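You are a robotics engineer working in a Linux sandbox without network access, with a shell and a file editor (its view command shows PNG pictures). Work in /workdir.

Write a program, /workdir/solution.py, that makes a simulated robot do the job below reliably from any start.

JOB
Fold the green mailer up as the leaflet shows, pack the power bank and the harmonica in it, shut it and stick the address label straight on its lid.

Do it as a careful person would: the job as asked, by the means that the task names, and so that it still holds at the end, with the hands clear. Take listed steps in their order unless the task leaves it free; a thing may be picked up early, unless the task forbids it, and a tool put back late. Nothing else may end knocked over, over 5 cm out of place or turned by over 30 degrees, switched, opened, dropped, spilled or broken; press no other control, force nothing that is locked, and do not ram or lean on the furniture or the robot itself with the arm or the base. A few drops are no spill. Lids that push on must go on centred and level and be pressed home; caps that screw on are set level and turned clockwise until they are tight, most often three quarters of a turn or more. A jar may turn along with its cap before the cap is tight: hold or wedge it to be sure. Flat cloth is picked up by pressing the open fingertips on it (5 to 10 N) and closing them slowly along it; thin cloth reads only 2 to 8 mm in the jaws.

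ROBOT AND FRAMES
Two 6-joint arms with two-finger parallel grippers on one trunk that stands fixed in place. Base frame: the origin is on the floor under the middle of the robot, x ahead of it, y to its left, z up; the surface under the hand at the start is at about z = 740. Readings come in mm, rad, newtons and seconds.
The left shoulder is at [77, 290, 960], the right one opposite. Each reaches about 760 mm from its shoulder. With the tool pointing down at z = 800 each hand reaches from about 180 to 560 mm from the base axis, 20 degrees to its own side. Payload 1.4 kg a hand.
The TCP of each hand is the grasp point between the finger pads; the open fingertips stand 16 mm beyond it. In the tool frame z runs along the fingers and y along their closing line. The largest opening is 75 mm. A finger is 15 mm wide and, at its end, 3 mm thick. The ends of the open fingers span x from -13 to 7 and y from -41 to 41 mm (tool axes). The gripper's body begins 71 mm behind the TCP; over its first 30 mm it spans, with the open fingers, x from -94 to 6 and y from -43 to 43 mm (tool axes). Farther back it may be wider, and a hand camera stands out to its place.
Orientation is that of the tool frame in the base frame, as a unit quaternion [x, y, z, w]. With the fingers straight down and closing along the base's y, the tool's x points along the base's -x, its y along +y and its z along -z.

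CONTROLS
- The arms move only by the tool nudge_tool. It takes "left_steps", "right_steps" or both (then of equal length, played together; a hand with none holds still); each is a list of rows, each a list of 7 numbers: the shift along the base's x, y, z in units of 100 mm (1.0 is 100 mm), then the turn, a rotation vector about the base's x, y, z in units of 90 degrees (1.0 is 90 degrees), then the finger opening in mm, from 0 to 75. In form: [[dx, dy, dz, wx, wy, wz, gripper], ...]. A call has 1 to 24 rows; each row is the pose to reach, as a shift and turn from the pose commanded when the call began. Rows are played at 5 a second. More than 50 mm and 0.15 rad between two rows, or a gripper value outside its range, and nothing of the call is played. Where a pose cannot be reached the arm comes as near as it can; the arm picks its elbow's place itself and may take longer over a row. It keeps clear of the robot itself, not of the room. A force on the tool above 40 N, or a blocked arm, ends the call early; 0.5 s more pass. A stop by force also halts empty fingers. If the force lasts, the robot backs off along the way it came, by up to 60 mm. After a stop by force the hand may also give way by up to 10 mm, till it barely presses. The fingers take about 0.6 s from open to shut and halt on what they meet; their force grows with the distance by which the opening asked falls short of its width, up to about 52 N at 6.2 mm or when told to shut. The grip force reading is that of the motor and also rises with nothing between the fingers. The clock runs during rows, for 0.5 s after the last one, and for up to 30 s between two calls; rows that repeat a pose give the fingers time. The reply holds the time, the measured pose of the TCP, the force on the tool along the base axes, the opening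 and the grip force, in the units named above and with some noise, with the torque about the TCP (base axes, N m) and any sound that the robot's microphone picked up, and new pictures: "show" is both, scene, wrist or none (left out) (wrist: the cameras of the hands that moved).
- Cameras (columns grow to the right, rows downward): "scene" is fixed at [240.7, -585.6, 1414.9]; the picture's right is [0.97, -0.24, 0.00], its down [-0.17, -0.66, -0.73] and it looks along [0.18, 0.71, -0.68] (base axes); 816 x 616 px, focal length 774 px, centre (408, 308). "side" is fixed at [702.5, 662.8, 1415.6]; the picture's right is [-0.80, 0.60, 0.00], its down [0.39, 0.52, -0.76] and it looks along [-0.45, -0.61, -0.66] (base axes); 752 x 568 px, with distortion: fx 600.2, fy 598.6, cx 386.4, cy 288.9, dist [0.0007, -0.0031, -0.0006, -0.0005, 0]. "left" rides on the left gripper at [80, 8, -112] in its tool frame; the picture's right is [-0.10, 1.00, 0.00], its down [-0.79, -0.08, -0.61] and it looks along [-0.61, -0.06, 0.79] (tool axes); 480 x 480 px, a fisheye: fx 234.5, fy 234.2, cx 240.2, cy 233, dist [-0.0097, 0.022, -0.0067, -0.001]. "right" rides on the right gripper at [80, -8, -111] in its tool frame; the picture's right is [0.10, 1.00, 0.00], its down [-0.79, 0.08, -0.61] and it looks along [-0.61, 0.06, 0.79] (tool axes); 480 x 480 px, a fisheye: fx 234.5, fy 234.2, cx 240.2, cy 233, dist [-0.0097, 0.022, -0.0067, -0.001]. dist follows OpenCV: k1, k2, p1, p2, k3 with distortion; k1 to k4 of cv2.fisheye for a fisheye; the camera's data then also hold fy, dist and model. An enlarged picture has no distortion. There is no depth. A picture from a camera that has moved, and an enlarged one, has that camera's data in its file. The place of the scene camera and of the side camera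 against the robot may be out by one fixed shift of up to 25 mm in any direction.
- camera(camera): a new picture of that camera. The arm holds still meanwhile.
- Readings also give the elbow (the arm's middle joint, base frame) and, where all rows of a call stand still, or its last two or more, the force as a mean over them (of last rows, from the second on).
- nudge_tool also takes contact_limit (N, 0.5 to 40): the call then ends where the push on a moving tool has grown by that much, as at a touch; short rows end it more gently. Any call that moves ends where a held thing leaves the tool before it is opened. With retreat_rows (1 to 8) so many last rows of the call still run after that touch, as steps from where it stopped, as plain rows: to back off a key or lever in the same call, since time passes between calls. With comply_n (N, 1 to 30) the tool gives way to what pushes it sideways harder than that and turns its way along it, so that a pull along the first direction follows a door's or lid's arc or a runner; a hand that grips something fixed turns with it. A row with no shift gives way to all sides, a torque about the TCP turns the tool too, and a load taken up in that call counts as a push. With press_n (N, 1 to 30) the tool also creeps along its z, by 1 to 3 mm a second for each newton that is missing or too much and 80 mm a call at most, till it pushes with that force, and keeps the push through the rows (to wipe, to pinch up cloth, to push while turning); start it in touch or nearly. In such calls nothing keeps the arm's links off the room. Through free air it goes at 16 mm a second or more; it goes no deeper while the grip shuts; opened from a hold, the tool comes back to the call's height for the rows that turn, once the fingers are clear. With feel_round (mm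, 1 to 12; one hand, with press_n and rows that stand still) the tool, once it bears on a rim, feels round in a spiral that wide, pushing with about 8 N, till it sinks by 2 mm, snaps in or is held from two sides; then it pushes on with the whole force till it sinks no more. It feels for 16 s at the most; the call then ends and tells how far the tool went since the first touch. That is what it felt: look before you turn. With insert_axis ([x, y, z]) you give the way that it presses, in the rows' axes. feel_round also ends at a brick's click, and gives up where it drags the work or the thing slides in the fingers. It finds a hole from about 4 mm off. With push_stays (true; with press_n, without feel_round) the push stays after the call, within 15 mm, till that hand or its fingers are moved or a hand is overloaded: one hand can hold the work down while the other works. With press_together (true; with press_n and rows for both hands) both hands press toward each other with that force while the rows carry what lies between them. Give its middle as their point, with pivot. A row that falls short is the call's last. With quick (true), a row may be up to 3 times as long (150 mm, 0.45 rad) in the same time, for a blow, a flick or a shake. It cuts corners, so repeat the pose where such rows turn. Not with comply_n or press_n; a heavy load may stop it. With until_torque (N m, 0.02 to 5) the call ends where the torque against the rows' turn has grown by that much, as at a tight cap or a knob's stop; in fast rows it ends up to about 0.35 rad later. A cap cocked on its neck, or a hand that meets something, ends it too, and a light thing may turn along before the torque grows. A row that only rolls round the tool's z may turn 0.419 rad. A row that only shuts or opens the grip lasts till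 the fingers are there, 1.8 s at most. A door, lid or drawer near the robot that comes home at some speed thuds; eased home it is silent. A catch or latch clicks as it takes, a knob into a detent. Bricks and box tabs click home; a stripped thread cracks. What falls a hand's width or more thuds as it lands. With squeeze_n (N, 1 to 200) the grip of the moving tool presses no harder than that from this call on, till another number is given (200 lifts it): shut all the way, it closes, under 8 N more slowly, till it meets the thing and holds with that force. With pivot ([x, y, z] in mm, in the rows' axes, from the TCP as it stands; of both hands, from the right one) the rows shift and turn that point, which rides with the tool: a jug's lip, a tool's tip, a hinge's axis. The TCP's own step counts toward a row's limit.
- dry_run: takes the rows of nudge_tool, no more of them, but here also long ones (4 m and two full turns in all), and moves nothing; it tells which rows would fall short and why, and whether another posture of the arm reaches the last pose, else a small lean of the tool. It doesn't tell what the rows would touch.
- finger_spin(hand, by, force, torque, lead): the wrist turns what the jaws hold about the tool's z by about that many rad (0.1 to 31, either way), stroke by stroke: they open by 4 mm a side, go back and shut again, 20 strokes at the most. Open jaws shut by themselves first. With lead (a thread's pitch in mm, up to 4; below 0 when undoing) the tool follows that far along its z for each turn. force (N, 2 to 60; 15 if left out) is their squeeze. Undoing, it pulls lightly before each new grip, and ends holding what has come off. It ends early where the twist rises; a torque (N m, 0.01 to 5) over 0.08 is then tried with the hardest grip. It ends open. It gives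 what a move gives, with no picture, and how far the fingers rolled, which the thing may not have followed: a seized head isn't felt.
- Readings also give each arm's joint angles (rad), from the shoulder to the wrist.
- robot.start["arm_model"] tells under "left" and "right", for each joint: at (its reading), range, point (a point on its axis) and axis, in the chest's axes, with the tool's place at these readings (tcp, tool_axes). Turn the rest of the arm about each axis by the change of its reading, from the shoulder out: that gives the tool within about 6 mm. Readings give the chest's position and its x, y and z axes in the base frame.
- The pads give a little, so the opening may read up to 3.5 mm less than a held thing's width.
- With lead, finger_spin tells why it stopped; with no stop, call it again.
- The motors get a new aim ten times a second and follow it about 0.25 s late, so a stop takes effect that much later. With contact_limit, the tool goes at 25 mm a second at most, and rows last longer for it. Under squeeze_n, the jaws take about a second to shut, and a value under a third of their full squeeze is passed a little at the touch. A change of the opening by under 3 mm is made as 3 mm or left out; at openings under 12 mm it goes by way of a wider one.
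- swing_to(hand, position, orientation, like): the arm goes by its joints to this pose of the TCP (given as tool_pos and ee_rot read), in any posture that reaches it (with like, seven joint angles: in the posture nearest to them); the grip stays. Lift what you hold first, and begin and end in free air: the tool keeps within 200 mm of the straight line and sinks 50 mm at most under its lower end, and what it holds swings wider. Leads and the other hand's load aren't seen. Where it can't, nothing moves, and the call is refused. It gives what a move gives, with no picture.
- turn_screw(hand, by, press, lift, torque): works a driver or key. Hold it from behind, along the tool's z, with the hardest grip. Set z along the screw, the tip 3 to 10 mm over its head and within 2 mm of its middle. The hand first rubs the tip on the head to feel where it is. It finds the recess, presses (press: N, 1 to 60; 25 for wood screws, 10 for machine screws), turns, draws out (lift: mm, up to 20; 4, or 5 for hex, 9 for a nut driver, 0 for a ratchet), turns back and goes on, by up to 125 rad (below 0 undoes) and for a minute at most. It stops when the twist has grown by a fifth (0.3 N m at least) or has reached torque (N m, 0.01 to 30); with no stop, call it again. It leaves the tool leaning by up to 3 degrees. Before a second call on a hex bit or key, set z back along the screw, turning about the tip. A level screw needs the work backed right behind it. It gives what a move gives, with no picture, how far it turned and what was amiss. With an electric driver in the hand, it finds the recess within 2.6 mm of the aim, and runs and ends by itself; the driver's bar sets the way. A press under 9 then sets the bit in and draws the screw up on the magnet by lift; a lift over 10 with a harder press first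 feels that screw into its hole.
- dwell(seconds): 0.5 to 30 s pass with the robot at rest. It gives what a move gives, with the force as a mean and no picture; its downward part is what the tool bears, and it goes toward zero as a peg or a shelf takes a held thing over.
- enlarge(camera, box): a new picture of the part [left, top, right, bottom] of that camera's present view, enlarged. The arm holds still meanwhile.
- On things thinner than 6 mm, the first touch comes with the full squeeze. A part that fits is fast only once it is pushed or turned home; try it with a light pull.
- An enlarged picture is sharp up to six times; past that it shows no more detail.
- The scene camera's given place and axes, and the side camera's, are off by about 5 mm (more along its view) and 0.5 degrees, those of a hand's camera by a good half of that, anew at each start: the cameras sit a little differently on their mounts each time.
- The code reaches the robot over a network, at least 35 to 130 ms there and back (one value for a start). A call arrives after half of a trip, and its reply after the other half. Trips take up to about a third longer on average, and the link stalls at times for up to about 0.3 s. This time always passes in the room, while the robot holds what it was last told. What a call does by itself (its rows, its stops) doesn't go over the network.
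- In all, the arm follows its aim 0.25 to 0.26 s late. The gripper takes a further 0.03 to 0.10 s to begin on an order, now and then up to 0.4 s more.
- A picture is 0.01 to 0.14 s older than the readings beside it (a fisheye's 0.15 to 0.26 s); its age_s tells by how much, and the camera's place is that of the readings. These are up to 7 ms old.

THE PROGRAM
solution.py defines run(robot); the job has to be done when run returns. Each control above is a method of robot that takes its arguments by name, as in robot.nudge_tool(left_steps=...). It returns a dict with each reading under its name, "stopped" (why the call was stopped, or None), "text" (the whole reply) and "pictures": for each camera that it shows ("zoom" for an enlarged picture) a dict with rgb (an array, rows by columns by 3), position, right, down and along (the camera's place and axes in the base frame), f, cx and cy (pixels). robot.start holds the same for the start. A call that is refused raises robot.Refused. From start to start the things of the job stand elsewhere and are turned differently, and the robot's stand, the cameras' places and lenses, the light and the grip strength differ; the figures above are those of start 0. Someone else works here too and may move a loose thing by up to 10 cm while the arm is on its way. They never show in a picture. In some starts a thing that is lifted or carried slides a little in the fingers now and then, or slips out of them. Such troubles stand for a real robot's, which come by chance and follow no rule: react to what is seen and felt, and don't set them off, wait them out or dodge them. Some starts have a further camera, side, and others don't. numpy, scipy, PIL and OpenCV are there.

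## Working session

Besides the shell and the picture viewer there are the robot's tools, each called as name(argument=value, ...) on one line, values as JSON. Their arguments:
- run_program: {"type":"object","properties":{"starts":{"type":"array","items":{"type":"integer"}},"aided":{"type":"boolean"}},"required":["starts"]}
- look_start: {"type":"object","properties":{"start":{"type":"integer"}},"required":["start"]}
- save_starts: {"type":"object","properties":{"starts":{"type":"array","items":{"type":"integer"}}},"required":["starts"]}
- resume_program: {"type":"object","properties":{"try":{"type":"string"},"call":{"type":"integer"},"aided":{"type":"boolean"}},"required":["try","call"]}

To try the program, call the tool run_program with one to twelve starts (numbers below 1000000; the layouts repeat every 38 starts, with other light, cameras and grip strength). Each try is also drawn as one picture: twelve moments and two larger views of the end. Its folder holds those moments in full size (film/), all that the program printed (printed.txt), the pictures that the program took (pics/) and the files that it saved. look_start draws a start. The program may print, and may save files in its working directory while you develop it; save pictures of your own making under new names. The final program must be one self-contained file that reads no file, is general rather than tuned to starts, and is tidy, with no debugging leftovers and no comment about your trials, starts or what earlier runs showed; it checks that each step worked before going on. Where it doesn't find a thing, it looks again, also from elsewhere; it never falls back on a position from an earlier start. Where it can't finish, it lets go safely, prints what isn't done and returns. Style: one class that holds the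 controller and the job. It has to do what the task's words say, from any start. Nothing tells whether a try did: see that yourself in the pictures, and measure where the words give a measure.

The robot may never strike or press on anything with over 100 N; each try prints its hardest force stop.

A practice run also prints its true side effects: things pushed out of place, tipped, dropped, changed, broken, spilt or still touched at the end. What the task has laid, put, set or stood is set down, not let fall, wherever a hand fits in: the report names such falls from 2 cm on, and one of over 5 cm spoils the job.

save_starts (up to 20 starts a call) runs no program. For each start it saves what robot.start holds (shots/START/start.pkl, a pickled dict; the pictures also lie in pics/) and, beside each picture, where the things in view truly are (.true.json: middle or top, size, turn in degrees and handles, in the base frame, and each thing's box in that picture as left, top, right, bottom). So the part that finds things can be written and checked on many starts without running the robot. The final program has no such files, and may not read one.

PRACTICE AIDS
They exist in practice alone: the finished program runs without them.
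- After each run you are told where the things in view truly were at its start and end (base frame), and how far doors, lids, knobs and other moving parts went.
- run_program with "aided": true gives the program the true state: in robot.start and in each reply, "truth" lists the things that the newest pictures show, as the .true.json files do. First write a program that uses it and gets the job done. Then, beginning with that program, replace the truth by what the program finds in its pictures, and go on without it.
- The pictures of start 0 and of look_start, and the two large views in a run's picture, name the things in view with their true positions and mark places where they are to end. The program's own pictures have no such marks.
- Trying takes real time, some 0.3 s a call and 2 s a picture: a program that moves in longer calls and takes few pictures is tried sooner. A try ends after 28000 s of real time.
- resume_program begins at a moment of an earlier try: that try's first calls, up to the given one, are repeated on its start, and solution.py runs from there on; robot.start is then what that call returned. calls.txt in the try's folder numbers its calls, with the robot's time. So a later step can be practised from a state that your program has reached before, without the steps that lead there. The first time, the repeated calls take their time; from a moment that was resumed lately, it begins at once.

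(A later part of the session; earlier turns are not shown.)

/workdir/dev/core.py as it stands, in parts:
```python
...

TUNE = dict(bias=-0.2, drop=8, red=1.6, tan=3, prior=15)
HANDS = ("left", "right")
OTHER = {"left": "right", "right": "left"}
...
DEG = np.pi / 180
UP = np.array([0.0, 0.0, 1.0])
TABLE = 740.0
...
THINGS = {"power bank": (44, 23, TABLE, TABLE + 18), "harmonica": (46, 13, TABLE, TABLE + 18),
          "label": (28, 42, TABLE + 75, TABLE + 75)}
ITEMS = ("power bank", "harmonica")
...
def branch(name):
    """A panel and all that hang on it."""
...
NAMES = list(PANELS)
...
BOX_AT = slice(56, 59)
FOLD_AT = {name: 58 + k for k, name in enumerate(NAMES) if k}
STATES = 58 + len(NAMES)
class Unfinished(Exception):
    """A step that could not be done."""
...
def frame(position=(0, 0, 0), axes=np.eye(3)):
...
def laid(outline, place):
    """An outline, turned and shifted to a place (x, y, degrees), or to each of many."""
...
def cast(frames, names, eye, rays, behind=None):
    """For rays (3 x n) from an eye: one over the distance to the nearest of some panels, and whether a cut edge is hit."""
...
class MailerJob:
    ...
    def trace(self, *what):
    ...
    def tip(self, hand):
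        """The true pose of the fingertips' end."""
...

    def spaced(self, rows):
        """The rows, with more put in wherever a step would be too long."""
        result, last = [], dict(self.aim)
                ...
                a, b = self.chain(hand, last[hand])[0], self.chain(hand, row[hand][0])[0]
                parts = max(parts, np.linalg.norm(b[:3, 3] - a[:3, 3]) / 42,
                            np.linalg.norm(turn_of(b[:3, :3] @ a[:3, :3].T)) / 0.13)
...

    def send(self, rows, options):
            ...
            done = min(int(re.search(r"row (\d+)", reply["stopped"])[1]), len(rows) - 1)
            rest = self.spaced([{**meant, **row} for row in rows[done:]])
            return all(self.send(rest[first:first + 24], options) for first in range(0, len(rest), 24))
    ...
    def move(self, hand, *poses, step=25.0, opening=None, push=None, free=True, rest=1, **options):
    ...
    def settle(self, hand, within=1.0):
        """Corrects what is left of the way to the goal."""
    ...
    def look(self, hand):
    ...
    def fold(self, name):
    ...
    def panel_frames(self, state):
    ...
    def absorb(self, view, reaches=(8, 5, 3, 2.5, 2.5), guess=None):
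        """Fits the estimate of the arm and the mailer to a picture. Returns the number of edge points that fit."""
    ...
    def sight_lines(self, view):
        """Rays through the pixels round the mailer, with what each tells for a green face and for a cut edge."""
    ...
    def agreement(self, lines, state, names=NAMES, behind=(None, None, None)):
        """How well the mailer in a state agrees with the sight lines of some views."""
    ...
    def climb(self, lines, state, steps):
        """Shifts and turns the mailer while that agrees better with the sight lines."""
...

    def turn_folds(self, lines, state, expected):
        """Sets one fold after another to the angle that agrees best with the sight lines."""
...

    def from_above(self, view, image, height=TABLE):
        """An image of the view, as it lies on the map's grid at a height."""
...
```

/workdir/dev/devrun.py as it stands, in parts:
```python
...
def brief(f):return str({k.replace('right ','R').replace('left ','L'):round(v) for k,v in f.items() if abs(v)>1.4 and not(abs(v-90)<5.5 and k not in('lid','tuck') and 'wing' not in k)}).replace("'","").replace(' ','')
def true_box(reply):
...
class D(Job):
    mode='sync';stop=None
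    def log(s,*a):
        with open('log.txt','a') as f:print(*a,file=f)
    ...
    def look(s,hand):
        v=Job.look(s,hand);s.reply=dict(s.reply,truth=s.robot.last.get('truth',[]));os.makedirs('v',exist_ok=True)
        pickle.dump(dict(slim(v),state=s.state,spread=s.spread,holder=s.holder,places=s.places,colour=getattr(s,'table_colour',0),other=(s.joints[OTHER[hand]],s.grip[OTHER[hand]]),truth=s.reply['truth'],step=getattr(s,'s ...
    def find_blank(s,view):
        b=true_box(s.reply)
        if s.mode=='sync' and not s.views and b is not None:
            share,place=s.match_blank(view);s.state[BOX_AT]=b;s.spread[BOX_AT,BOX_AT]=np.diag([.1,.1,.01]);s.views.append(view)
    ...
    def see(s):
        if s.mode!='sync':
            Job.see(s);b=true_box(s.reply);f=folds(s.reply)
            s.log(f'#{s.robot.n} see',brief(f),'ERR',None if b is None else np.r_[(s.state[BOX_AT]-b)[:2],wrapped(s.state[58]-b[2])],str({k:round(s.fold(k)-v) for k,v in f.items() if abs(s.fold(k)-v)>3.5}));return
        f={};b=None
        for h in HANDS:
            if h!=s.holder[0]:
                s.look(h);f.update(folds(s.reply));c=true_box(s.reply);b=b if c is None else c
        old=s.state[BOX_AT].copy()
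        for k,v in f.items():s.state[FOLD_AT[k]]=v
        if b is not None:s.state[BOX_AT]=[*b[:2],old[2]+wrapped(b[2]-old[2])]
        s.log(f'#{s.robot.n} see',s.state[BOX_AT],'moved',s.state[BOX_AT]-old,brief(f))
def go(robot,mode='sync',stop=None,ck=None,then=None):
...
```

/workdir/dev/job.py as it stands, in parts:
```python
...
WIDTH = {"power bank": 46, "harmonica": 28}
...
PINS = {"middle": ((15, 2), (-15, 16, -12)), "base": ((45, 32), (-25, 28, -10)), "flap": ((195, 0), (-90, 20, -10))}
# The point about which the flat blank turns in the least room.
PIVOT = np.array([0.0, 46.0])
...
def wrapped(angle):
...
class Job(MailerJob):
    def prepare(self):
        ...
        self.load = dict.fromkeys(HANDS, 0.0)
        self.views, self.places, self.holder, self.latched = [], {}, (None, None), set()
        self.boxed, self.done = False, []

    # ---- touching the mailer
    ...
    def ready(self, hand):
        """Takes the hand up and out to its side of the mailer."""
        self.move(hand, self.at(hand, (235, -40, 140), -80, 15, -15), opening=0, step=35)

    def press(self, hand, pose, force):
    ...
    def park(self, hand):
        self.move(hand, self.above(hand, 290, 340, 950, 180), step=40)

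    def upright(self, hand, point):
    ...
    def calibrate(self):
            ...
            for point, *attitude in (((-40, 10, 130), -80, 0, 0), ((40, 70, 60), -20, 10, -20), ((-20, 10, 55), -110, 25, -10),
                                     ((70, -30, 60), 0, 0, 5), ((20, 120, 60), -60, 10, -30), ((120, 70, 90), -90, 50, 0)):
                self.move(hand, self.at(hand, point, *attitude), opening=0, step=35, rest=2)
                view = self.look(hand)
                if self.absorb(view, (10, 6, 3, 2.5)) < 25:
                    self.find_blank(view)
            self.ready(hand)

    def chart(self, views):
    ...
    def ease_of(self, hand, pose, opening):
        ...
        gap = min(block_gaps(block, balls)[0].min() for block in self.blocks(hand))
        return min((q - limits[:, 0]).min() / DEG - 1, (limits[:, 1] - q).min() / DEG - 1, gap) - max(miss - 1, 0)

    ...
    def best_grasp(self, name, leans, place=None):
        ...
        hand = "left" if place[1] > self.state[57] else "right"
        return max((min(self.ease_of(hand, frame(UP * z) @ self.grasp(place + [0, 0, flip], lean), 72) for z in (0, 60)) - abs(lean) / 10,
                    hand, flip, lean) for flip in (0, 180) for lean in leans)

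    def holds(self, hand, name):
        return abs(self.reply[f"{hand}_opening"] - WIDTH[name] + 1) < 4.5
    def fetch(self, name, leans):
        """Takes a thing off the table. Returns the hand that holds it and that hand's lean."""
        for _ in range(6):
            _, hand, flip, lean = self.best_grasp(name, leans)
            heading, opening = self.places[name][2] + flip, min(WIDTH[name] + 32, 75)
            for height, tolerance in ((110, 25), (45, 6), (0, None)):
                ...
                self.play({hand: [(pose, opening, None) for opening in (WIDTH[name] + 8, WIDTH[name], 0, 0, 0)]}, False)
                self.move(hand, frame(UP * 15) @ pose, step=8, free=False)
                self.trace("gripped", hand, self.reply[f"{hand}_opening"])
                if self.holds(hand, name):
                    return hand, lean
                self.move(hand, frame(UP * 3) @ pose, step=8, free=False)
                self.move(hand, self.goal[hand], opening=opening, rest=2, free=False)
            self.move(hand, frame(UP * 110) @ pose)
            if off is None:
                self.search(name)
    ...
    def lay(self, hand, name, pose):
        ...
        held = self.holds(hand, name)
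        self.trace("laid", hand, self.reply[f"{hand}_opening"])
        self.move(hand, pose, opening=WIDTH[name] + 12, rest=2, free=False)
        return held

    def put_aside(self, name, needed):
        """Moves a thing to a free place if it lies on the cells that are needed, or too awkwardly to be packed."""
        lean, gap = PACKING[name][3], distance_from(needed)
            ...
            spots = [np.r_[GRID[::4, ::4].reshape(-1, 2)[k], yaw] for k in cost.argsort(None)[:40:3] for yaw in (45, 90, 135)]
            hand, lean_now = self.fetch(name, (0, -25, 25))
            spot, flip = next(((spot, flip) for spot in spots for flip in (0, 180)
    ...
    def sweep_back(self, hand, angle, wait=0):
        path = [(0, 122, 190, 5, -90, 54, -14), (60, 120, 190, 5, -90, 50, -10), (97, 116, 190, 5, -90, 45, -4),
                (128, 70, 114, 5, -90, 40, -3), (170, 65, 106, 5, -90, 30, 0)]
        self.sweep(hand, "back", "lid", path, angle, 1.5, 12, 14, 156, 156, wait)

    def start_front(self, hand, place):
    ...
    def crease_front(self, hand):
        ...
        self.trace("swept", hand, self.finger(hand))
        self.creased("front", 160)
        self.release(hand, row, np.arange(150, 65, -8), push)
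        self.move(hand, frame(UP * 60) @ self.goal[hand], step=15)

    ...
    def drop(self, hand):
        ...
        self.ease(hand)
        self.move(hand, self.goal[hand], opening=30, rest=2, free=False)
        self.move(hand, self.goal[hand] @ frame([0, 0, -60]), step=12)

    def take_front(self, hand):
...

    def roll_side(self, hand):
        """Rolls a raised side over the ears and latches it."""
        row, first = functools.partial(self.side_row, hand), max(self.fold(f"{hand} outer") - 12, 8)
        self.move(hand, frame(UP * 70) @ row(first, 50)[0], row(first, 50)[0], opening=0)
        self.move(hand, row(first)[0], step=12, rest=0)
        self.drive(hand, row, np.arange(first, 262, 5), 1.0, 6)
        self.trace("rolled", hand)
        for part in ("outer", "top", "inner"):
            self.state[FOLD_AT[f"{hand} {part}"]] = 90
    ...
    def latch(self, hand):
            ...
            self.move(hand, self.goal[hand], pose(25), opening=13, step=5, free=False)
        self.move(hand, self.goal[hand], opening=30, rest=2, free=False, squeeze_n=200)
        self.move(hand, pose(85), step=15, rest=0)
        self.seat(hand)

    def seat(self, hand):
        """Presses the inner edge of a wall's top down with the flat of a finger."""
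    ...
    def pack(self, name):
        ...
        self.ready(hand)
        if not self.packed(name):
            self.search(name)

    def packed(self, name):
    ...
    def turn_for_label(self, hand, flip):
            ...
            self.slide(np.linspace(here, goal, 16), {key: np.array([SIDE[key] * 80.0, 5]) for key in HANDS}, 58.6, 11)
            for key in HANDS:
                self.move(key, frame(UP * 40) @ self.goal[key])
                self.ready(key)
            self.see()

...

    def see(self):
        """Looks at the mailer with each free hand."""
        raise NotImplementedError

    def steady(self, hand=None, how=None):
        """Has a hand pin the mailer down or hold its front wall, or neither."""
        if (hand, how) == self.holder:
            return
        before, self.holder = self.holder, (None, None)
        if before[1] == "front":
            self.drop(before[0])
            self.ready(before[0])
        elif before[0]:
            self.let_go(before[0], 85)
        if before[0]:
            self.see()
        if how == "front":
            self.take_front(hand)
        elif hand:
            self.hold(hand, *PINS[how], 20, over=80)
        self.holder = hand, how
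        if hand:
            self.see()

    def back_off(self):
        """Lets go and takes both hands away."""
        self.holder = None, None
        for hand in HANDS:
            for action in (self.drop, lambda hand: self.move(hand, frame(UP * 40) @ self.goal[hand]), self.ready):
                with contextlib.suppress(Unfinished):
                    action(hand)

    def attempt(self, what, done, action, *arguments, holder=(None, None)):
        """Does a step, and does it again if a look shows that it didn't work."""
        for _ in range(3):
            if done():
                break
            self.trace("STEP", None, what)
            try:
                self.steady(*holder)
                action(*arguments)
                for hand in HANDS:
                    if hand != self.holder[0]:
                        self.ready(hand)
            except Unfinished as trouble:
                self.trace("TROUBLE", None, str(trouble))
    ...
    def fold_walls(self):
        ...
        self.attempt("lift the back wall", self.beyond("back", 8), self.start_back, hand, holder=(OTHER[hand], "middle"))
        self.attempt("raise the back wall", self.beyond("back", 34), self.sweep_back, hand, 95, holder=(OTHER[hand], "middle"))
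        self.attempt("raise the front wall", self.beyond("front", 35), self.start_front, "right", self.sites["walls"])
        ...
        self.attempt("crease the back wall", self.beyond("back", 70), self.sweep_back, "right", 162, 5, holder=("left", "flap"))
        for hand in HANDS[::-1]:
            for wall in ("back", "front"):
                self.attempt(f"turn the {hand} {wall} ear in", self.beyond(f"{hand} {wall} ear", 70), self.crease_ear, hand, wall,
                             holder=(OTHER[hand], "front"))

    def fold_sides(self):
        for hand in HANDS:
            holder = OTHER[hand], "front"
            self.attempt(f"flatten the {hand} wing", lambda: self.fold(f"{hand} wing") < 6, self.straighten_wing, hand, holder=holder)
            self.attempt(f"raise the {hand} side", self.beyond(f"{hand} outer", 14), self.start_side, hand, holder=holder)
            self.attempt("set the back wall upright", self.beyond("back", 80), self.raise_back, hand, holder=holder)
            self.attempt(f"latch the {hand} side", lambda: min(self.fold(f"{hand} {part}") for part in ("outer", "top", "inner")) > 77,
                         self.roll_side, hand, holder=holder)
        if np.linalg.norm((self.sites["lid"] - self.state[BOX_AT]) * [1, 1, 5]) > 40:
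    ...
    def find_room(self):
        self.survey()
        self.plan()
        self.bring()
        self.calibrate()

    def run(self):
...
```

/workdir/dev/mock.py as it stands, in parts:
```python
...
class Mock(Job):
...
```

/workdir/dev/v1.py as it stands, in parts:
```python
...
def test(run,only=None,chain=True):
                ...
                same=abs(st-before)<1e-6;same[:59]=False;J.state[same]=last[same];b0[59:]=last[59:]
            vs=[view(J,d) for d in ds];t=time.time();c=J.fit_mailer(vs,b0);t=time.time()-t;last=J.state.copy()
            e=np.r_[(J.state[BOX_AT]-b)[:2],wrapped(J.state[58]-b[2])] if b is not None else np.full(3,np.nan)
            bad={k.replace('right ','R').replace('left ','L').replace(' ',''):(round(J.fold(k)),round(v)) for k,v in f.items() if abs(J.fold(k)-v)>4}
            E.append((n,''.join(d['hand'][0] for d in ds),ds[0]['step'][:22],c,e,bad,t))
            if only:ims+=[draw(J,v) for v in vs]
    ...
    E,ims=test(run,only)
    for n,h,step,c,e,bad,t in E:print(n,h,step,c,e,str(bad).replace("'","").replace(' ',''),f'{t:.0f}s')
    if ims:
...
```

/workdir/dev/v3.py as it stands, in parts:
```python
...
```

```bash
cd /workdir; python - <<'E'
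s=open('dev/core.py').read()
def rep(a,b,n=1):
    global s
    assert s.count(a)>=1,a
    s=s.replace(a,b)
rep('''    def spaced(self, rows):
        """The rows, with more put in wherever a step would be too long."""''','''    def spaced(self, rows, longest=42):
        """The rows, with more put in wherever a step would be too long."""''')
rep('''np.linalg.norm(b[:3, 3] - a[:3, 3]) / 42,''','''np.linalg.norm(b[:3, 3] - a[:3, 3]) / longest,''')
rep('''for row in rows[done:]])''','''for row in rows[done:]], 12)''')
a=s.index('    def turn_folds(');b=s.index('    def from_above(')
s=s[:a]+'''    def turn_folds(self, lines, state, expected, trusts):
        """Sets one fold after another to the angle that agrees best with the sight lines and with what is expected."""
        state = state.copy()
        for name, trust in trusts.items():
            k, moving, frames = FOLD_AT[name], branch(name), self.panel_frames(state)
            behind = [cast(frames, [other for other in NAMES if other not in moving], *line[:2]) for line in lines]

            def worth(angle):
                trial = np.r_[state[:k], angle, state[k + 1:]]
                return self.agreement(lines, trial, moving, behind) - trust * np.log(1 + ((angle - expected[k]) / 5) ** 2)

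            angle = max([state[k], *np.arange(-50 if "ear" in name else -8, 116, 6.0)], key=worth)
            state[k] = max(angle + np.array([0, -3, -1.5, 1.5, 3]), key=worth)
        return state

    def fit_mailer(self, views, before):
        """Fits the mailer's place and folds to some views, and tells what share of the green in them that explains."""
        lines, expected = [self.sight_lines(view) for view in views], self.state.copy()
        sides = {"front", "back", "lid", "tuck", *(view["hand"] for view in views)}
        trusts = {name: TUNE["prior"] if abs(expected[k] - before[k]) > 2 else TUNE["still"] for name, k in FOLD_AT.items() if name.split()[0] in sides}
        folds = [FOLD_AT[name] for name in trusts]
        choices = np.repeat([expected, self.climb(lines, expected, (24, 6))], 6, 0)
        choices[:, folds] += np.outer(np.tile(np.linspace(0, 1, 6), 2), (before - expected)[folds])
        state = max(choices, key=lambda choice: self.agreement(lines, choice) - 0.5 * abs(choice - expected).sum())
        for _ in range(3):
            last, state = state, self.turn_folds(lines, self.climb(lines, state, (6, 2)), expected, trusts)
            if abs(state - last).max() < 7:
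                break
        spread = np.full(STATES, 0.001)
        spread[BOX_AT], spread[folds] = (3, 3, 1), 3
        self.state, self.spread = state, np.diag(spread ** 2)
        self.counts = [self.absorb(view, (3, 2.5, 2.5)) for view in views]
        return self.agreement(lines, self.state) / sum(np.maximum(line[2], 0).sum() + 500 for line in lines)

'''+s[b:]
rep('prior=15)','prior=15, still=30)')
open('dev/core.py','w').write(s)

s=open('dev/job.py').read()
rep('''        self.views, self.places, self.holder, self.latched = [], {}, (None, None), set()
        self.boxed, self.done = False, []
''','''        self.views, self.places, self.holder, self.carried = [], {}, (None, None), {}
        self.boxed, self.seen, self.latched = False, self.state.copy(), dict.fromkeys(HANDS, 0)
''')
rep('''        self.move(hand, self.at(hand, (235, -40, 140), -80, 15, -15), opening=0, step=35)
''','''        self.move(hand, self.at(hand, *READY), opening=0, step=35, rest=3)
''')
rep('''# The point about which''','''READY = ((235, -40, 140), -80, 15, -15)
# The point about which''')
rep('''((120, 70, 90), -90, 50, 0)):
                self.move(hand, self.at(hand, point, *attitude), opening=0, step=35, rest=2)
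                view = self.look(hand)
                if self.absorb(view, (10, 6, 3, 2.5)) < 25:
                    self.find_blank(view)
            self.ready(hand)
''','''((120, 70, 90), -90, 50, 0), READY):
                with contextlib.suppress(Unfinished):
                    self.move(hand, self.at(hand, point, *attitude), opening=0, step=35, rest=3)
                    view = self.look(hand)
                    if self.absorb(view, (10, 6, 3, 2.5)) < 25:
                        self.find_blank(view)
''')
rep('''(limits[:, 1] - q).min() / DEG - 1, gap) - max(miss - 1, 0)''','''(limits[:, 1] - q).min() / DEG - 1, q[2] / DEG - 50, gap) - max(miss - 1, 0)''')
rep('''for z in (0, 60)) - abs(lean) / 10,''','''for z in (0, 90)) - abs(lean) / 10,''')
rep('''    def holds(self, hand, name):''','''    def draw_in(self, name, leans):
        """Pulls a thing that is too far out to be taken toward the robot, with the open fingers behind it."""
        place = self.places[name]
        ease, hand, _, _ = self.best_grasp(name, leans)
        out = place[:2] - self.model[hand]["point"][0, :2]
        if ease > 0 or np.linalg.norm(out) < 470:
            return
        heading = place[2] + 90 * np.sign(out @ laid(np.array([0, -1.0]), [0, 0, place[2]]))
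        way = np.r_[np.cos(heading * DEG), np.sin(heading * DEG), 0]
        length = next((length for length in range(30, 150, 15) if self.best_grasp(name, leans, place + length * way)[0] > 8), 150)
        pose = max((self.grasp([*place[:2], heading + flip], lean, TABLE + 2) for flip, lean in ((0, 35), (180, -35))),
                   key=lambda pose: self.ease_of(hand, pose, 50))
        reach = THINGS[name][1] + 20
        behind = frame(-(reach + 16) * way) @ pose
        self.trace("draw in", None, name, length)
        self.move(hand, frame(UP * 80 + 60 * way) @ behind, frame(UP * 35) @ behind, opening=50)
        self.move(hand, behind, step=10)
        self.settle(hand, 2)
        self.move(hand, frame((length - reach) * way) @ pose, step=6, push=1.5 * way)
        self.move(hand, frame((length - reach - 15) * way) @ pose, frame((length - reach - 15) * way + UP * 110) @ pose, step=12, rest=2)
        self.places[name] = place + length * way
        if self.sight(hand, name) is None:
            self.search(name)

    def holds(self, hand, name):''')
rep('''        for _ in range(6):
            _, hand, flip, lean''','''        for _ in range(6):
            self.draw_in(name, leans)
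            _, hand, flip, lean''')
rep('''                self.move(hand, frame(UP * 15) @ pose, step=8, free=False)
                self.trace("gripped"''','''                self.carried[hand] = name, pose
                self.move(hand, frame(UP * 15) @ pose, step=8, push=2 * UP)
                self.trace("gripped"''')
rep('''                self.move(hand, frame(UP * 3) @ pose, step=8, free=False)
                self.move(hand, self.goal[hand], opening=opening, rest=2, free=False)
''','''                self.move(hand, frame(UP * 3) @ pose, step=8, free=False)
                self.move(hand, self.goal[hand], opening=opening, rest=2, free=False)
                del self.carried[hand]
''')
rep('''        self.trace("laid", hand, self.reply[f"{hand}_opening"])
        self.move(hand, pose, opening=WIDTH[name] + 12, rest=2, free=False)
''','''        self.trace("laid", hand, self.reply[f"{hand}_opening"])
        if held and self.tip(hand)[2, 3] > pose[2, 3] + 14:
            raise Unfinished(f"the {name} bears on something")
        self.carried.pop(hand, None)
        self.move(hand, pose, opening=WIDTH[name] + 12, rest=2, free=False)
''')
rep('self.fetch(name, (0, -25, 25))','self.fetch(name, (0, -25, 25, -38, 38))')
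rep('''        path = [(0, 122, 190, 5, -90, 54, -14), (60, 120, 190, 5, -90, 50, -10), (97, 116, 190, 5, -90, 45, -4),
                (128, 70, 114, 5, -90, 40, -3), (170, 65, 106, 5, -90, 30, 0)]
        self.sweep(hand, "back", "lid", path, angle, 1.5, 12, 14, 156, 156, wait)
''','''        path = [(0, 120, 190, 5, -90, 54, -14), (35, 104, 190, 5, -90, 53, -12), (60, 102, 190, 5, -90, 50, -10),
                (97, 102, 190, 5, -90, 45, -4), (128, 70, 114, 5, -90, 40, -3), (170, 65, 106, 5, -90, 30, 0)]
        self.sweep(hand, "back", "lid", path, angle, 1.5, 12, 14, 156, 156, wait)
        if wait:
            self.state[[FOLD_AT[f"{side} back ear"] for side in HANDS]] = -24
        else:
            self.creased(f"{hand} wing", 42)
''')
rep('''        self.creased("front", 160)
''','''        self.creased("front", 160)
        self.state[[FOLD_AT[f"{side} front ear"] for side in HANDS]] = -34
''')
rep('''        self.move(hand, self.goal[hand], opening=30, rest=2, free=False)
        self.move(hand, self.goal[hand] @ frame([0, 0, -60]), step=12)
''','''        self.move(hand, self.goal[hand], opening=np.clip(self.reply[f"{hand}_opening"] + 12, 30, 75), rest=2, free=False, squeeze_n=200)
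        self.move(hand, self.goal[hand] @ frame([0, 0, -60]), step=12)
''')
rep('''        self.move(hand, frame(UP * 70) @ row(first, 50)[0], row(first, 50)[0], opening=0)
        self.move(hand, row(first)[0], step=12, rest=0)
        self.drive(hand, row, np.arange(first, 262, 5), 1.0, 6)
        self.trace("rolled", hand)
''','''        if not self.rolled(hand):
            self.move(hand, frame(UP * 70) @ row(first, 50)[0], row(first, 50)[0], opening=0)
            self.move(hand, row(first)[0], step=12, rest=0)
            self.drive(hand, row, np.arange(first, 262, 5), 1.0, 6)
        else:
            self.move(hand, self.at(hand, (100, -6, 100), -90, 0, -24), opening=40)
            self.move(hand, self.at(hand, (100, -6, 40), -90, 0, -24), step=10)
        self.trace("rolled", hand)
''')
rep('''    def roll_side(self, hand):''','''    def rolled(self, hand):
        return self.fold(f"{hand} outer") > 75 and self.fold(f"{hand} top") + self.fold(f"{hand} inner") > 140

    def roll_side(self, hand):''')
rep('''        self.move(hand, self.goal[hand], opening=30, rest=2, free=False, squeeze_n=200)
        self.move(hand, pose(85), step=15, rest=0)
        self.seat(hand)
''','''        self.move(hand, self.goal[hand], opening=30, rest=2, free=False, squeeze_n=200)
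        self.move(hand, pose(85), step=15, rest=0)
        self.seat(hand)
        self.latched[hand] += 1 + self.clicks
''')
rep('''        if not self.packed(name):
            self.search(name)
''','''        self.carried.pop(hand, None)
        if not self.packed(name):
            self.search(name)
''')
a=s.index('    def see(self):');b=s.index('    def attempt(')
s=s[:a]+'''    def see(self):
        """Looks at the mailer with each free hand, and again from farther off if that doesn't explain the pictures."""
        hands, expected = [hand for hand in HANDS if hand != self.holder[0]], self.state.copy()
        for vantage in (self.ready, self.park, self.ready):
            for hand in hands:
                vantage(hand)
            self.state = expected.copy()
            self.share = self.fit_mailer([self.look(hand) for hand in hands], self.seen)
            if self.share > 0.6:
                self.seen = self.state.copy()
                return
        raise Unfinished("the mailer is lost from sight")

    def steady(self, hand=None, how=None):
        """Has a hand pin the mailer down or hold its front wall, or neither."""
        before = self.holder
        if (hand, how) == before and not (how == "front" and self.reply[f"{hand}_opening"] < 1):
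            return
        self.holder = None, None
        if before[1] == "front":
            self.drop(before[0])
        elif before[0]:
            self.let_go(before[0], 85)
        if before[0]:
            self.see()
        if how == "front":
            self.take_front(hand)
        elif hand:
            self.hold(hand, *PINS[how], 20, over=80)
        self.holder = hand, how
        if hand:
            self.see()

    def put_back(self, hand):
        """Returns the thing in the hand, if any, to where it was taken."""
        if hand in self.carried:
            name, pose = self.carried.pop(hand)
            rise = self.goal[hand][2, 3] - pose[2, 3] + 40 * self.boxed
            self.move(hand, frame(UP * 40 * self.boxed) @ self.goal[hand], frame(UP * rise) @ pose, step=15, free=False)
            self.lay(hand, name, pose)

    def back_off(self):
        """Lets go and takes both hands away."""
        self.holder = None, None
        for hand in HANDS:
            for action in (self.put_back, self.drop, lambda hand: self.move(hand, frame(UP * 40) @ self.goal[hand]), self.park):
                with contextlib.suppress(Unfinished):
                    action(hand)

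'''+s[b:]
rep('''                action(*arguments)
                for hand in HANDS:
                    if hand != self.holder[0]:
                        self.ready(hand)
''','''                action(*arguments)
''')
rep('self.beyond("back", 34), self.sweep_back, hand, 95,','self.beyond("back", 30), self.sweep_back, hand, 97,')
rep('''        for hand in HANDS[::-1]:
            for wall in ("back", "front"):
                self.attempt(f"turn the {hand} {wall} ear in", self.beyond(f"{hand} {wall} ear", 70), self.crease_ear, hand, wall,
                             holder=(OTHER[hand], "front"))

''','''        for hand in HANDS[::-1]:
            self.fold_ears(hand)

    def fold_ears(self, hand):
        for wall in ("back", "front"):
            self.attempt(f"turn the {hand} {wall} ear in", self.beyond(f"{hand} {wall} ear", 70), self.crease_ear, hand, wall,
                         holder=(OTHER[hand], "front"))

''')
rep('''            holder = OTHER[hand], "front"
''','''            holder = OTHER[hand], "front"
            self.steady(*holder)
            self.fold_ears(hand)
''')
rep('''lambda: min(self.fold(f"{hand} {part}") for part in ("outer", "top", "inner")) > 77,
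                         self.roll_side''','''lambda: self.rolled(hand) and self.latched[hand] > 1, self.roll_side''')
rep('''        self.survey()
        self.plan()
        self.bring()
        self.calibrate()
''','''        for tries_left in (2, 1, 0):
            try:
                self.survey()
                self.plan()
                self.bring()
                return self.calibrate()
            except Unfinished as trouble:
                self.trace("TROUBLE", None, str(trouble))
                if not tries_left:
                    raise
                self.back_off()
''')
rep('''        self.move(hand, self.above(hand, 290, 340, 950, 180), step=40)
''','''        self.move(hand, self.above(hand, 290, 340, 950, 180), step=40, rest=3)
''')
rep('''            for key in HANDS:
                self.move(key, frame(UP * 40) @ self.goal[key])
                self.ready(key)
''','''            for key in HANDS:
                self.move(key, frame(UP * 40) @ self.goal[key])
''')
open('dev/job.py','w').write(s)

s=open('dev/devrun.py').read()
a=s.index("        if s.mode!='sync':\n");b=s.index("        f={};b=None\n")
s=s[:a]+'''        if s.mode!='sync':
            s.looks=[];old=s.state[BOX_AT].copy();Job.see(s);f={};b=None
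            for t in s.looks:f.update(folds({'truth':t}));c=true_box({'truth':t});b=b if c is None else c
            e=None if b is None else np.r_[(s.state[BOX_AT]-b)[:2],wrapped(s.state[58]-b[2])]
            mine={k:s.fold(k) for k in FOLD_AT};bad={k:v for k,v in f.items() if abs(s.fold(k)-v)>5 and not(s.holder[0] and k.startswith(s.holder[0]))}
            s.log(f'#{s.robot.n} see',s.state[BOX_AT],'moved',s.state[BOX_AT]-old,brief(mine),f'{s.share:.2f}',s.counts,'ERR',e,'TRUE'+str({k:round(v) for k,v in bad.items()}) if bad else '')
            if s.mode=='fix':
                for k,v in bad.items():
                    if abs(s.fold(k)-v)>15 and k.split()[-1] not in('top','inner'):s.state[FOLD_AT[k]]=s.seen[FOLD_AT[k]]=v;s.log('FIXED',k)
            return
'''+s[b:]
rep("os.makedirs('v',exist_ok=True)\n","os.makedirs('v',exist_ok=True);s.looks=s.looks[-1:]+[s.reply['truth']]\n")
rep("mode='sync';stop=None\n","mode='sync';stop=None;looks=[]\n")
rep("state=s.state,spread","state=s.state,seen=s.seen,spread")
rep("if s.mode=='sync' and not s.views","if s.mode in('sync','fix') and not s.views")
open('dev/devrun.py','w').write(s)
s=open('dev/v1.py').read()
rep("c=J.fit_mailer(vs,b0);","q=J.fit_mailer(vs,b0);c=J.counts;")
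rep("c,e,bad,t))","c,e,bad,q))")
rep("f'{t:.0f}s'","f'{t:.2f}'")
open('dev/v1.py','w').write(s)
s=open('dev/v2.py').read()
rep(" bad4 "," q {min(x[6] for x in E):.2f} bad4 ")
open('dev/v2.py','w').write(s)
E
cd dev; export OMP_NUM_THREADS=1 OPENBLAS_NUM_THREADS=1; python v2.py 37,33,4,0 "red=1.6"; cat m2.py
```

```text
red=1.6
37 med [ 3.5 -1.6 -0.2] rms [1.6 1.5 0.2] max [5.9 3.9 0.9] pts 132 q 0.76 bad4 26 big 2 [(263, Lfrontear, (-2, -31)), (293, Lbackear, (14, -22))]
33 med [2.3 1.8 0.0] rms [2.5 2.2 0.3] max [10.3  7.4  0.9] pts 132 q 0.66 bad4 77 big 10 [(281, front, (67, 93)), (281, Lfrontear, (-1, -37)), (281, Rfrontear, (-2, -37)), (310, Lbackear, (16, -19)), (477, Ltop, (90, 78)), (477, Linner, (90, 101))]
4 med [ 0.6  1.8 -0.2] rms [1.4 1.8 0.3] max [3.9 6.3 0.7] pts 130 q 0.89 bad4 91 big 4 [(319, Lfrontear, (-2, -39)), (348, Lbackear, (16, -28)), (561, Rfrontear, (79, 90))]
0 med [ 1.6  1.4 -0.0] rms [2.6 2.2 0.3] max [12.7  4.6  1.2] pts 154 q 0.92 bad4 30 big 21 [(233, Lfrontear, (-1, -31)), (261, Lbackear, (16, -24)), (428, Linner, (12, 85)), (481, Rinner, (37, 2)), (481, Rtop, (24, 55)), (481, Rfrontear, (72, 87))]
# whole flow in the mock, on a real survey
from s2 import *
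import sys,inspect,mock
class M(Job):
    play=mock.Mock.play;folded=mock.Mock.folded;at=mock.Mock.at;tip=mock.Mock.tip
    def settle(s,*a):pass
    def see(s):pass
    def lift(s,*a):Job.lift(s,*a);return a[5]
    def take(s,*a):Job.take(s,*a);return True
    def holds(s,*a):return True
    def look(s,h):return 0
    def find_blank(s,v):return True
    def absorb(s,*a):return 99
    def sight(s,*a):return 0
    def follow(s,h):pass
    def trace(s,t,h,*a):
        s.clicks=2
        if t in('STEP','TROUBLE'):print(t,*a) if t!='STEP' else 0;s.seen={k:v for k,v in s.seen.items()}
s=int(sys.argv[1]);J=load(f'/workdir/runs/062_start{s}/ck_survey.pkl');V=J.views;J.prepare();J.obstacles={};J.views=[v for v in V if v['fitted']];J.chart(V)
J.__class__=M;J.seen={};J.poses={};J.survey=lambda:0
class R:
    def dwell(s,**k):pass
J.robot=R();J.run()
```

```bash
cd /workdir; python - <<'E'
s=open('dev/job.py').read()
def rep(a,b):
    global s
    assert s.count(a)==1,a
    s=s.replace(a,b)
rep('(0, -25, 25, -38, 38)','(0, -25, 25, 38)')
rep('''        pose = max((self.grasp([*place[:2], heading + flip], lean, TABLE + 2) for flip, lean in ((0, 35), (180, -35))),
                   key=lambda pose: self.ease_of(hand, pose, 50))
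        reach = THINGS[name][1] + 20
''','''        pose, reach = self.grasp([*place[:2], heading], 35, TABLE + 2), THINGS[name][1] + 18
''')
rep('''            self.state = expected.copy()
            self.share = self.fit_mailer([self.look(hand) for hand in hands], self.seen)
            if self.share > 0.6:
                self.seen = self.state.copy()
                return
''','''            self.share = self.fit_mailer([self.look(hand) for hand in hands], self.seen)
            if self.share > 0.5:
                self.seen = self.state.copy()
                return
            self.state = expected.copy()
''')
open('dev/job.py','w').write(s)
E
cat > dev/t21.py <<'E'
from v1 import *
from s1 import things
import mock
class M(Job):
    play=mock.Mock.play;folded=mock.Mock.folded;at=mock.Mock.at;tip=mock.Mock.tip
    def settle(s,*a):pass
    def sight(s,*a):return 0
    def trace(s,t,h,*a):print(t,*a)
for s in (15,22,25,28,33,34,19):
    J=job_of('/workdir/runs/063_start22');J.__class__=M;J.seen={};J.poses={};J.quiet=False;J.q={};J.obstacles={};J.state[57]=-100
    T=things(s)
    for n in ITEMS:
        t=T[n];J.places[n]=np.r_[t['centre'][:2],t['yaw']];J.goal['left']=J.above('left',290,340,950,180)
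        try:J.draw_in(n,(0,-25,25,38))
        except Unfinished as e:print(e)
        print(s,n,J.places[n],J.best_grasp(n,(0,-25,25,38)))
E
cd dev; python t21.py 2>&1 | cut -c1-170; sed -i 's/def see(s):pass/def see(s):[s.ready(h) for h in HANDS if h!=s.holder[0]]/; s/J.seen={};J.poses/J.reply={"left_opening":3,"right_opening":3,"left_grip_force":0,"right_grip_force":0,"t":0};J.seen={};J.poses/' m2.py; python m2.py 13 | tail -12 | cut -c1-170
```

```text
draw in power bank 30
15 power bank [580.4 269.7  67.0] (np.float64(9.33886211402045), 'left', 0, -25)
15 harmonica [450.0 346.0  11.0] (np.float64(47.80315630417914), 'left', 180, 25)
draw in power bank 105
22 power bank [538.3 258.3 -94.0] (np.float64(13.045040675645893), 'left', 0, 0)
22 harmonica [398.0 368.0 136.0] (np.float64(43.545599875546934), 'left', 0, 25)
draw in power bank 90
25 power bank [ 522.7  174.2 -101.0] (np.float64(14.098877943765189), 'left', 0, 0)
25 harmonica [475.0 153.0 178.0] (np.float64(49.79101246379989), 'left', 0, 25)
draw in power bank 60
28 power bank [541.4 240.3 -97.0] (np.float64(9.881026844026188), 'left', 0, 0)
28 harmonica [ 452.0  264.0 -114.0] (np.float64(37.55309340939229), 'left', 0, 25)
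33 power bank [304.0 258.0 159.0] (np.float64(17.020734618503027), 'left', 0, -25)
draw in harmonica 30
33 harmonica [515.8 154.7  65.0] (np.float64(14.8983365268259), 'left', 0, 0)
draw in power bank 60
34 power bank [ 593.6  242.9 -121.0] (np.float64(8.678513453576052), 'left', 180, -25)
34 harmonica [435.0 262.0  82.0] (np.float64(34.51463065909137), 'left', 180, 0)
19 power bank [397.0 281.0  18.0] (np.float64(38.42448513123021), 'left', 180, 0)
19 harmonica [ 605.0  251.0 -163.0] (np.float64(31.880568575963164), 'left', 0, 38)
  fold_wing:876 l:tuck -3 ([-59,16,-62],[61,60,104])
  fold_wing:873 r:right wing -4 ([-27,4,-28],[125,80,103])
  fold_wing:874 r:lid -3 ([-48,-16,-54],[62,58,104])
  fold_wing:876 r:tuck -3 ([-59,-16,-62],[61,60,104])
  fold_tuck:851 r:lid -8 ([-11,-8,-45],[55,107,144])
  fold_tuck:851 r:tuck -4 ([-8,-6,-36],[55,96,155])
  fold_tuck:851 r:right wing -9 ([-4,12,-95],[55,107,144])
  fold_tuck:851 r:lid -12 ([-6,-12,-62],[55,120,129])
  shut:935 r:tuck -5 ([0,6,-36],[5,47,75])
  shut:941 r:tuck -10 ([-4,-10,-54],[12,-56,72])
  shut:947 r:lid -8 ([-2,-8,-45],[5,43,70])
The mailer is folded, packed, shut and labelled.
```

```bash
cd /workdir; cat > solution.py <<'E'
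import sys
sys.path.insert(0,'/workdir/dev')
import devrun
def run(robot):devrun.go(robot,'fix')
E
cat > dev/sm.sh <<'E'
#!/bin/bash
# one line per start: steps that were repeated, troubles, fixes, end
for d in /workdir/runs/$1_start*; do echo "== ${d##*start} $(tail -1 $d/log.txt) | $(tail -1 $d/printed.txt | cut -c1-90)"; grep STEP $d/log.txt | sed 's/.*STEP //' | uniq -c | awk '$1>1' | tr -s ' ' | tr '\n' ';'; grep -E "TROUBLE|FIXED|draw in|Error" $d/log.txt | cut -c1-70 | tr '\n' ';'; echo; done
E
chmod +x dev/sm.sh
```

```text
(no output)
```

run_program(starts=[60,40,64,47,51,69,53,72,63,45], aided=true)

```text
start 60: the program ran to its end; ended at 641 s after 316 calls; force stops 0; side effects: none; picture: runs/064_start60/film.png
truly, at the start (base frame, mm): green mailer middle [433.0, -18.0, 741.0], turned -85.0 degrees; power bank middle [643.0, 251.0, 749.0], turned -94.0 degrees; green mailer inside top [437.0, -18.0, 743.0], turned -85.0 degrees; harmonica middle [398.0, 368.0, 749.0], turned 136.0 degrees; address label middle [523.0, -353.0, 815.0], turned -76.0 degrees; green mailer front wall middle [346.0, -27.0, 741.0], turned to 0.0 degrees (shut 90.0, open 0.0); green mailer right front ear middle [359.0, -152.0, 741.0], turned to -0.0 degrees (shut 90.0, open 0.0); green mailer left inner wall middle [415.0, 178.0, 741.0], turned to 0.0 degrees (shut 90.0, open 0.0); green mailer left wall top middle [418.0, 146.0, 741.0], turned to 0.0 degrees (shut 90.0, open 0.0); green mailer left outer wall middle [421.0, 114.0, 741.0], turned to -0.0 degrees (shut 90.0, open 0.0); green mailer left front ear middle [335.0, 99.0, 741.0], turned to -0.0 degrees (shut 90.0, open 0.0); green mailer right outer wall middle [446.0, -150.0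, 741.0], turned to -0.0 degrees (shut 90.0, open 0.0); green mailer right wall top middle [449.0, -182.0, 741.0], turned to 0.0 degrees (shut 90.0, open 0.0); green mailer right inner wall middle [452.0, -214.0, 741.0], turned to 0.0 degrees (shut 90.0, open 0.0); green mailer left back ear middle [508.0, 116.0, 741.0], turned to 0.0 degrees (shut 90.0, open 0.0); green mailer back wall middle [521.0, -10.0, 741.0], turned to -0.0 degrees (shut 90.0, open 0.0)
truly, at the end (base frame, mm): green mailer middle [330.0, 7.0, 742.0], turned -100.0 degrees; power bank middle [524.0, 415.0, 749.0], turned 90.0 degrees; green mailer inside top [334.0, 7.0, 743.0], turned -100.0 degrees; harmonica middle [401.0, 446.0, 749.0], turned -136.0 degrees; address label middle [523.0, -353.0, 815.0], turned -76.0 degrees; green mailer left inner wall middle [362.0, 201.0, 742.0], turned to -0.0 degrees (shut 90.0, open 0.0); green mailer right inner wall middle [297.0, -187.0, 742.0], turned to -0.0 degrees (shut 90.0, open 0.0); green mailer left wall top middle [357.0, 170.0, 742.0], turned to 0.2 degrees (shut 90.0, open 0.0); green mailer right wall top middle [302.0, -155.0, 742.0], turned to 0.1 degrees (shut 90.0, open 0.0); green mailer left front ear middle [265.0, 146.0, 742.0], turned to 0.0 degrees (shut 90.0, open 0.0); green mailer left outer wall middle [352.0, 138.0, 741.0], turned to -0.0 degrees (shut 90.0, open 0.0); green mailer right outer wall middle [308.0, -123.0, 742.0], turned to 0.0 degrees (shut 90.0, open 0.0); green mailer right back ear middle [394.0, -131.0, 741.0], turned to -0.0 degrees (shut 90.0, open 0.0); green mailer right front ear middle [223.0, -103.0, 742.0], turned to 0.0 degrees (shut 90.0, open 0.0); label feeder middle [562.0, -344.0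, 777.0], turned -76.0 degrees; green mailer left back ear middle [436.0, 117.0, 742.0], turned to 0.0 degrees (shut 90.0, open 0.0)
truly, parts that move: green mailer front wall turns from 90 (shut) to 0 (open) degrees: 0 at the start, 0 to 0 on the way, 0 at the end; green mailer right front ear turns from 90 (shut) to 0 (open) degrees: -0 at the start, -0 to -0 on the way, 0 at the end; green mailer left inner wall turns from 90 (shut) to 0 (open) degrees: 0 at the start, 0 to 0 on the way, -0 at the end; green mailer left wall top turns from 90 (shut) to 0 (open) degrees: 0 at the start, 0 to 0.2 on the way, 0.2 at the end; green mailer left outer wall turns from 90 (shut) to 0 (open) degrees: -0 at the start, -0 to -0 on the way, -0 at the end; green mailer left front ear turns from 90 (shut) to 0 (open) degrees: -0 at the start, -0 to -0 on the way, 0 at the end; green mailer right outer wall turns from 90 (shut) to 0 (open) degrees: -0 at the start, -0 to -0 on the way, 0 at the end; green mailer right wall top turns from 90 (shut) to 0 (open) degrees: 0 at the start, 0 to 0.1 on the way, 0.1 at the end
Stopped: the harmonica cannot be taken. Not done: placing the flat mailer, folding its front and back, folding its sides, packing, shutting the lid, labelling.

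start 40: the program ran to its end; ended at 273 s after 139 calls; force stops 0; side effects: none; picture: runs/064_start40/film.png
truly, at the start (base frame, mm): green mailer middle [309.0, 52.0, 741.0], turned -125.0 degrees; power bank middle [516.0, 180.0, 749.0], turned 64.0 degrees; green mailer inside top [312.0, 49.0, 743.0], turned -125.0 degrees; harmonica middle [320.0, 253.0, 749.0], turned 163.0 degrees; address label middle [345.0, -424.0, 815.0], turned -111.0 degrees; green mailer right back ear middle [307.0, -101.0, 741.0], turned to 0.0 degrees (shut 90.0, open 0.0); green mailer right lid wing middle [388.0, -142.0, 741.0], turned to 0.0 degrees (shut 90.0, open 0.0); green mailer right outer wall middle [233.0, -57.0, 741.0], turned to -0.0 degrees (shut 90.0, open 0.0); green mailer right wall top middle [214.0, -83.0, 741.0], turned to 0.0 degrees (shut 90.0, open 0.0); green mailer back wall middle [381.0, 1.0, 741.0], turned to -0.0 degrees (shut 90.0, open 0.0); green mailer right inner wall middle [196.0, -109.0, 741.0], turned to 0.0 degrees (shut 90.0, open 0.0); green mailer lid middle [452.0, -48.0, 741.0], turned to -0.0 degrees (shut 90.0, open 0.0); green mailer left front ear middle [310.0, 205.0, 741.0], turned to -0.0 degrees (shut 90.0, open 0.0); green mailer front wall middle [237.0, 102.0, 741.0], turned to 0.0 degrees (shut 90.0, open 0.0); green mailer right front ear middle [165.0, -2.0, 741.0], turned to -0.0 degrees (shut 90.0, open 0.0); green mailer left outer wall middle [385.0, 160.0, 741.0], turned to -0.0 degrees (shut 90.0, open 0.0)
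truly, at the end (base frame, mm): green mailer middle [309.0, 52.0, 741.0], turned -125.0 degrees; power bank middle [515.0, 180.0, 749.0], turned 64.0 degrees; green mailer inside top [312.0, 49.0, 743.0], turned -125.0 degrees; harmonica middle [320.0, 253.0, 749.0], turned 163.0 degrees; address label middle [345.0, -424.0, 815.0], turned -111.0 degrees; label feeder middle [383.0, -439.0, 777.0], turned -111.0 degrees; green mailer left front ear middle [310.0, 205.0, 741.0], turned to -0.0 degrees (shut 90.0, open 0.0); green mailer left inner wall middle [421.0, 213.0, 741.0], turned to 0.0 degrees (shut 90.0, open 0.0); green mailer left wall top middle [403.0, 187.0, 741.0], turned to 0.0 degrees (shut 90.0, open 0.0); green mailer left outer wall middle [385.0, 160.0, 741.0], turned to -0.0 degrees (shut 90.0, open 0.0); green mailer right lid wing middle [388.0, -142.0, 741.0], turned to 0.0 degrees (shut 90.0, open 0.0); green mailer right back ear middle [307.0, -101.0, 741.0], turned to 0.0 degrees (shut 90.0, open 0.0); green mailer front wall middle [237.0, 102.0, 741.0], turned to 0.0 degrees (shut 90.0, open 0.0); green mailer right inner wall middle [196.0, -109.0, 741.0], turned to 0.0 degrees (shut 90.0, open 0.0); green mailer right wall top middle [214.0, -83.0, 741.0], turned to 0.0 degrees (shut 90.0, open 0.0); green mailer left back ear middle [452.0, 105.0, 741.0], turned to 0.0 degrees (shut 90.0, open 0.0)
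truly, parts that move: green mailer right back ear turns from 90 (shut) to 0 (open) degrees: 0 at the start, 0 to 0 on the way, 0 at the end; green mailer right lid wing turns from 90 (shut) to 0 (open) degrees: 0 at the start, 0 to 0 on the way, 0 at the end; green mailer right outer wall turns from 90 (shut) to 0 (open) degrees: -0 at the start, -0 to -0 on the way, -0 at the end; green mailer right wall top turns from 90 (shut) to 0 (open) degrees: 0 at the start, 0 to 0 on the way, 0 at the end; green mailer back wall turns from 90 (shut) to 0 (open) degrees: -0 at the start, -0 to -0 on the way, -0 at the end; green mailer right inner wall turns from 90 (shut) to 0 (open) degrees: 0 at the start, 0 to 0 on the way, 0 at the end; green mailer lid turns from 90 (shut) to 0 (open) degrees: -0 at the start, -0 to -0 on the way, -0 at the end; green mailer left front ear turns from 90 (shut) to 0 (open) degrees: -0 at the start, -0 to -0 on the way, -0 at the end
Stopped: the left hand cannot reach [503.0 233.0 790.0]. Not done: placing the flat mailer, folding its front and back, folding its sides, packing, shutting the lid, labelling.

start 64: the program ran to its end; ended at 872 s after 484 calls; force stops 0; side effects: none; picture: runs/064_start64/film.png
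truly, at the start (base frame, mm): green mailer middle [397.0, 31.0, 741.0], turned -85.0 degrees; power bank middle [577.0, 229.0, 749.0], turned -164.0 degrees; green mailer inside top [401.0, 31.0, 743.0], turned -85.0 degrees; harmonica middle [336.0, 299.0, 749.0], turned 42.0 degrees; address label middle [488.0, -223.0, 815.0], turned -106.0 degrees; green mailer right front ear middle [322.0, -102.0, 741.0], turned to -0.0 degrees (shut 90.0, open 0.0); green mailer left inner wall middle [380.0, 227.0, 741.0], turned to 0.0 degrees (shut 90.0, open 0.0); green mailer left wall top middle [382.0, 195.0, 741.0], turned to 0.0 degrees (shut 90.0, open 0.0); green mailer left front ear middle [299.0, 149.0, 741.0], turned to -0.0 degrees (shut 90.0, open 0.0); green mailer left outer wall middle [385.0, 163.0, 741.0], turned to -0.0 degrees (shut 90.0, open 0.0); green mailer right outer wall middle [409.0, -101.0, 741.0], turned to -0.0 degrees (shut 90.0, open 0.0); green mailer right wall top middle [411.0, -133.0, 741.0], turned to 0.0 degrees (shut 90.0, open 0.0); green mailer front wall middle [309.0, 23.0, 741.0], turned to 0.0 degrees (shut 90.0, open 0.0); green mailer right inner wall middle [414.0, -165.0, 741.0], turned to 0.0 degrees (shut 90.0, open 0.0); green mailer left back ear middle [472.0, 164.0, 741.0], turned to 0.0 degrees (shut 90.0, open 0.0); green mailer right back ear middle [494.0, -87.0, 741.0], turned to 0.0 degrees (shut 90.0, open 0.0)
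truly, at the end (base frame, mm): green mailer middle [414.0, 148.0, 741.0], turned -85.0 degrees; power bank middle [495.0, 488.0, 749.0], turned -135.0 degrees; green mailer inside top [418.0, 148.0, 743.0], turned -85.0 degrees; harmonica middle [327.0, 495.0, 749.0], turned 45.0 degrees; address label middle [488.0, -223.0, 815.0], turned -106.0 degrees; green mailer left front ear middle [371.0, 246.0, 770.0], turned to 87.5 degrees (shut 90.0, open 0.0); green mailer left lid wing middle [483.0, 266.0, 857.0], turned to 18.3 degrees (shut 90.0, open 0.0); green mailer left inner wall middle [397.0, 344.0, 742.0], turned to 0.2 degrees (shut 90.0, open 0.0); green mailer left wall top middle [400.0, 312.0, 742.0], turned to -0.3 degrees (shut 90.0, open 0.0); green mailer left outer wall middle [403.0, 280.0, 742.0], turned to 0.1 degrees (shut 90.0, open 0.0); green mailer left back ear middle [445.0, 251.0, 774.0], turned to 88.3 degrees (shut 90.0, open 0.0); green mailer front wall middle [354.0, 143.0, 770.0], turned to 87.2 degrees (shut 90.0, open 0.0); green mailer tuck flap middle [517.0, 156.0, 935.0], turned to 0.2 degrees (shut 90.0, open 0.0); green mailer lid middle [498.0, 155.0, 854.0], turned to -0.4 degrees (shut 90.0, open 0.0); label feeder middle [528.0, -234.0, 777.0], turned -106.0 degrees; green mailer back wall middle [479.0, 153.0, 770.0], turned to 77.3 degrees (shut 90.0, open 0.0)
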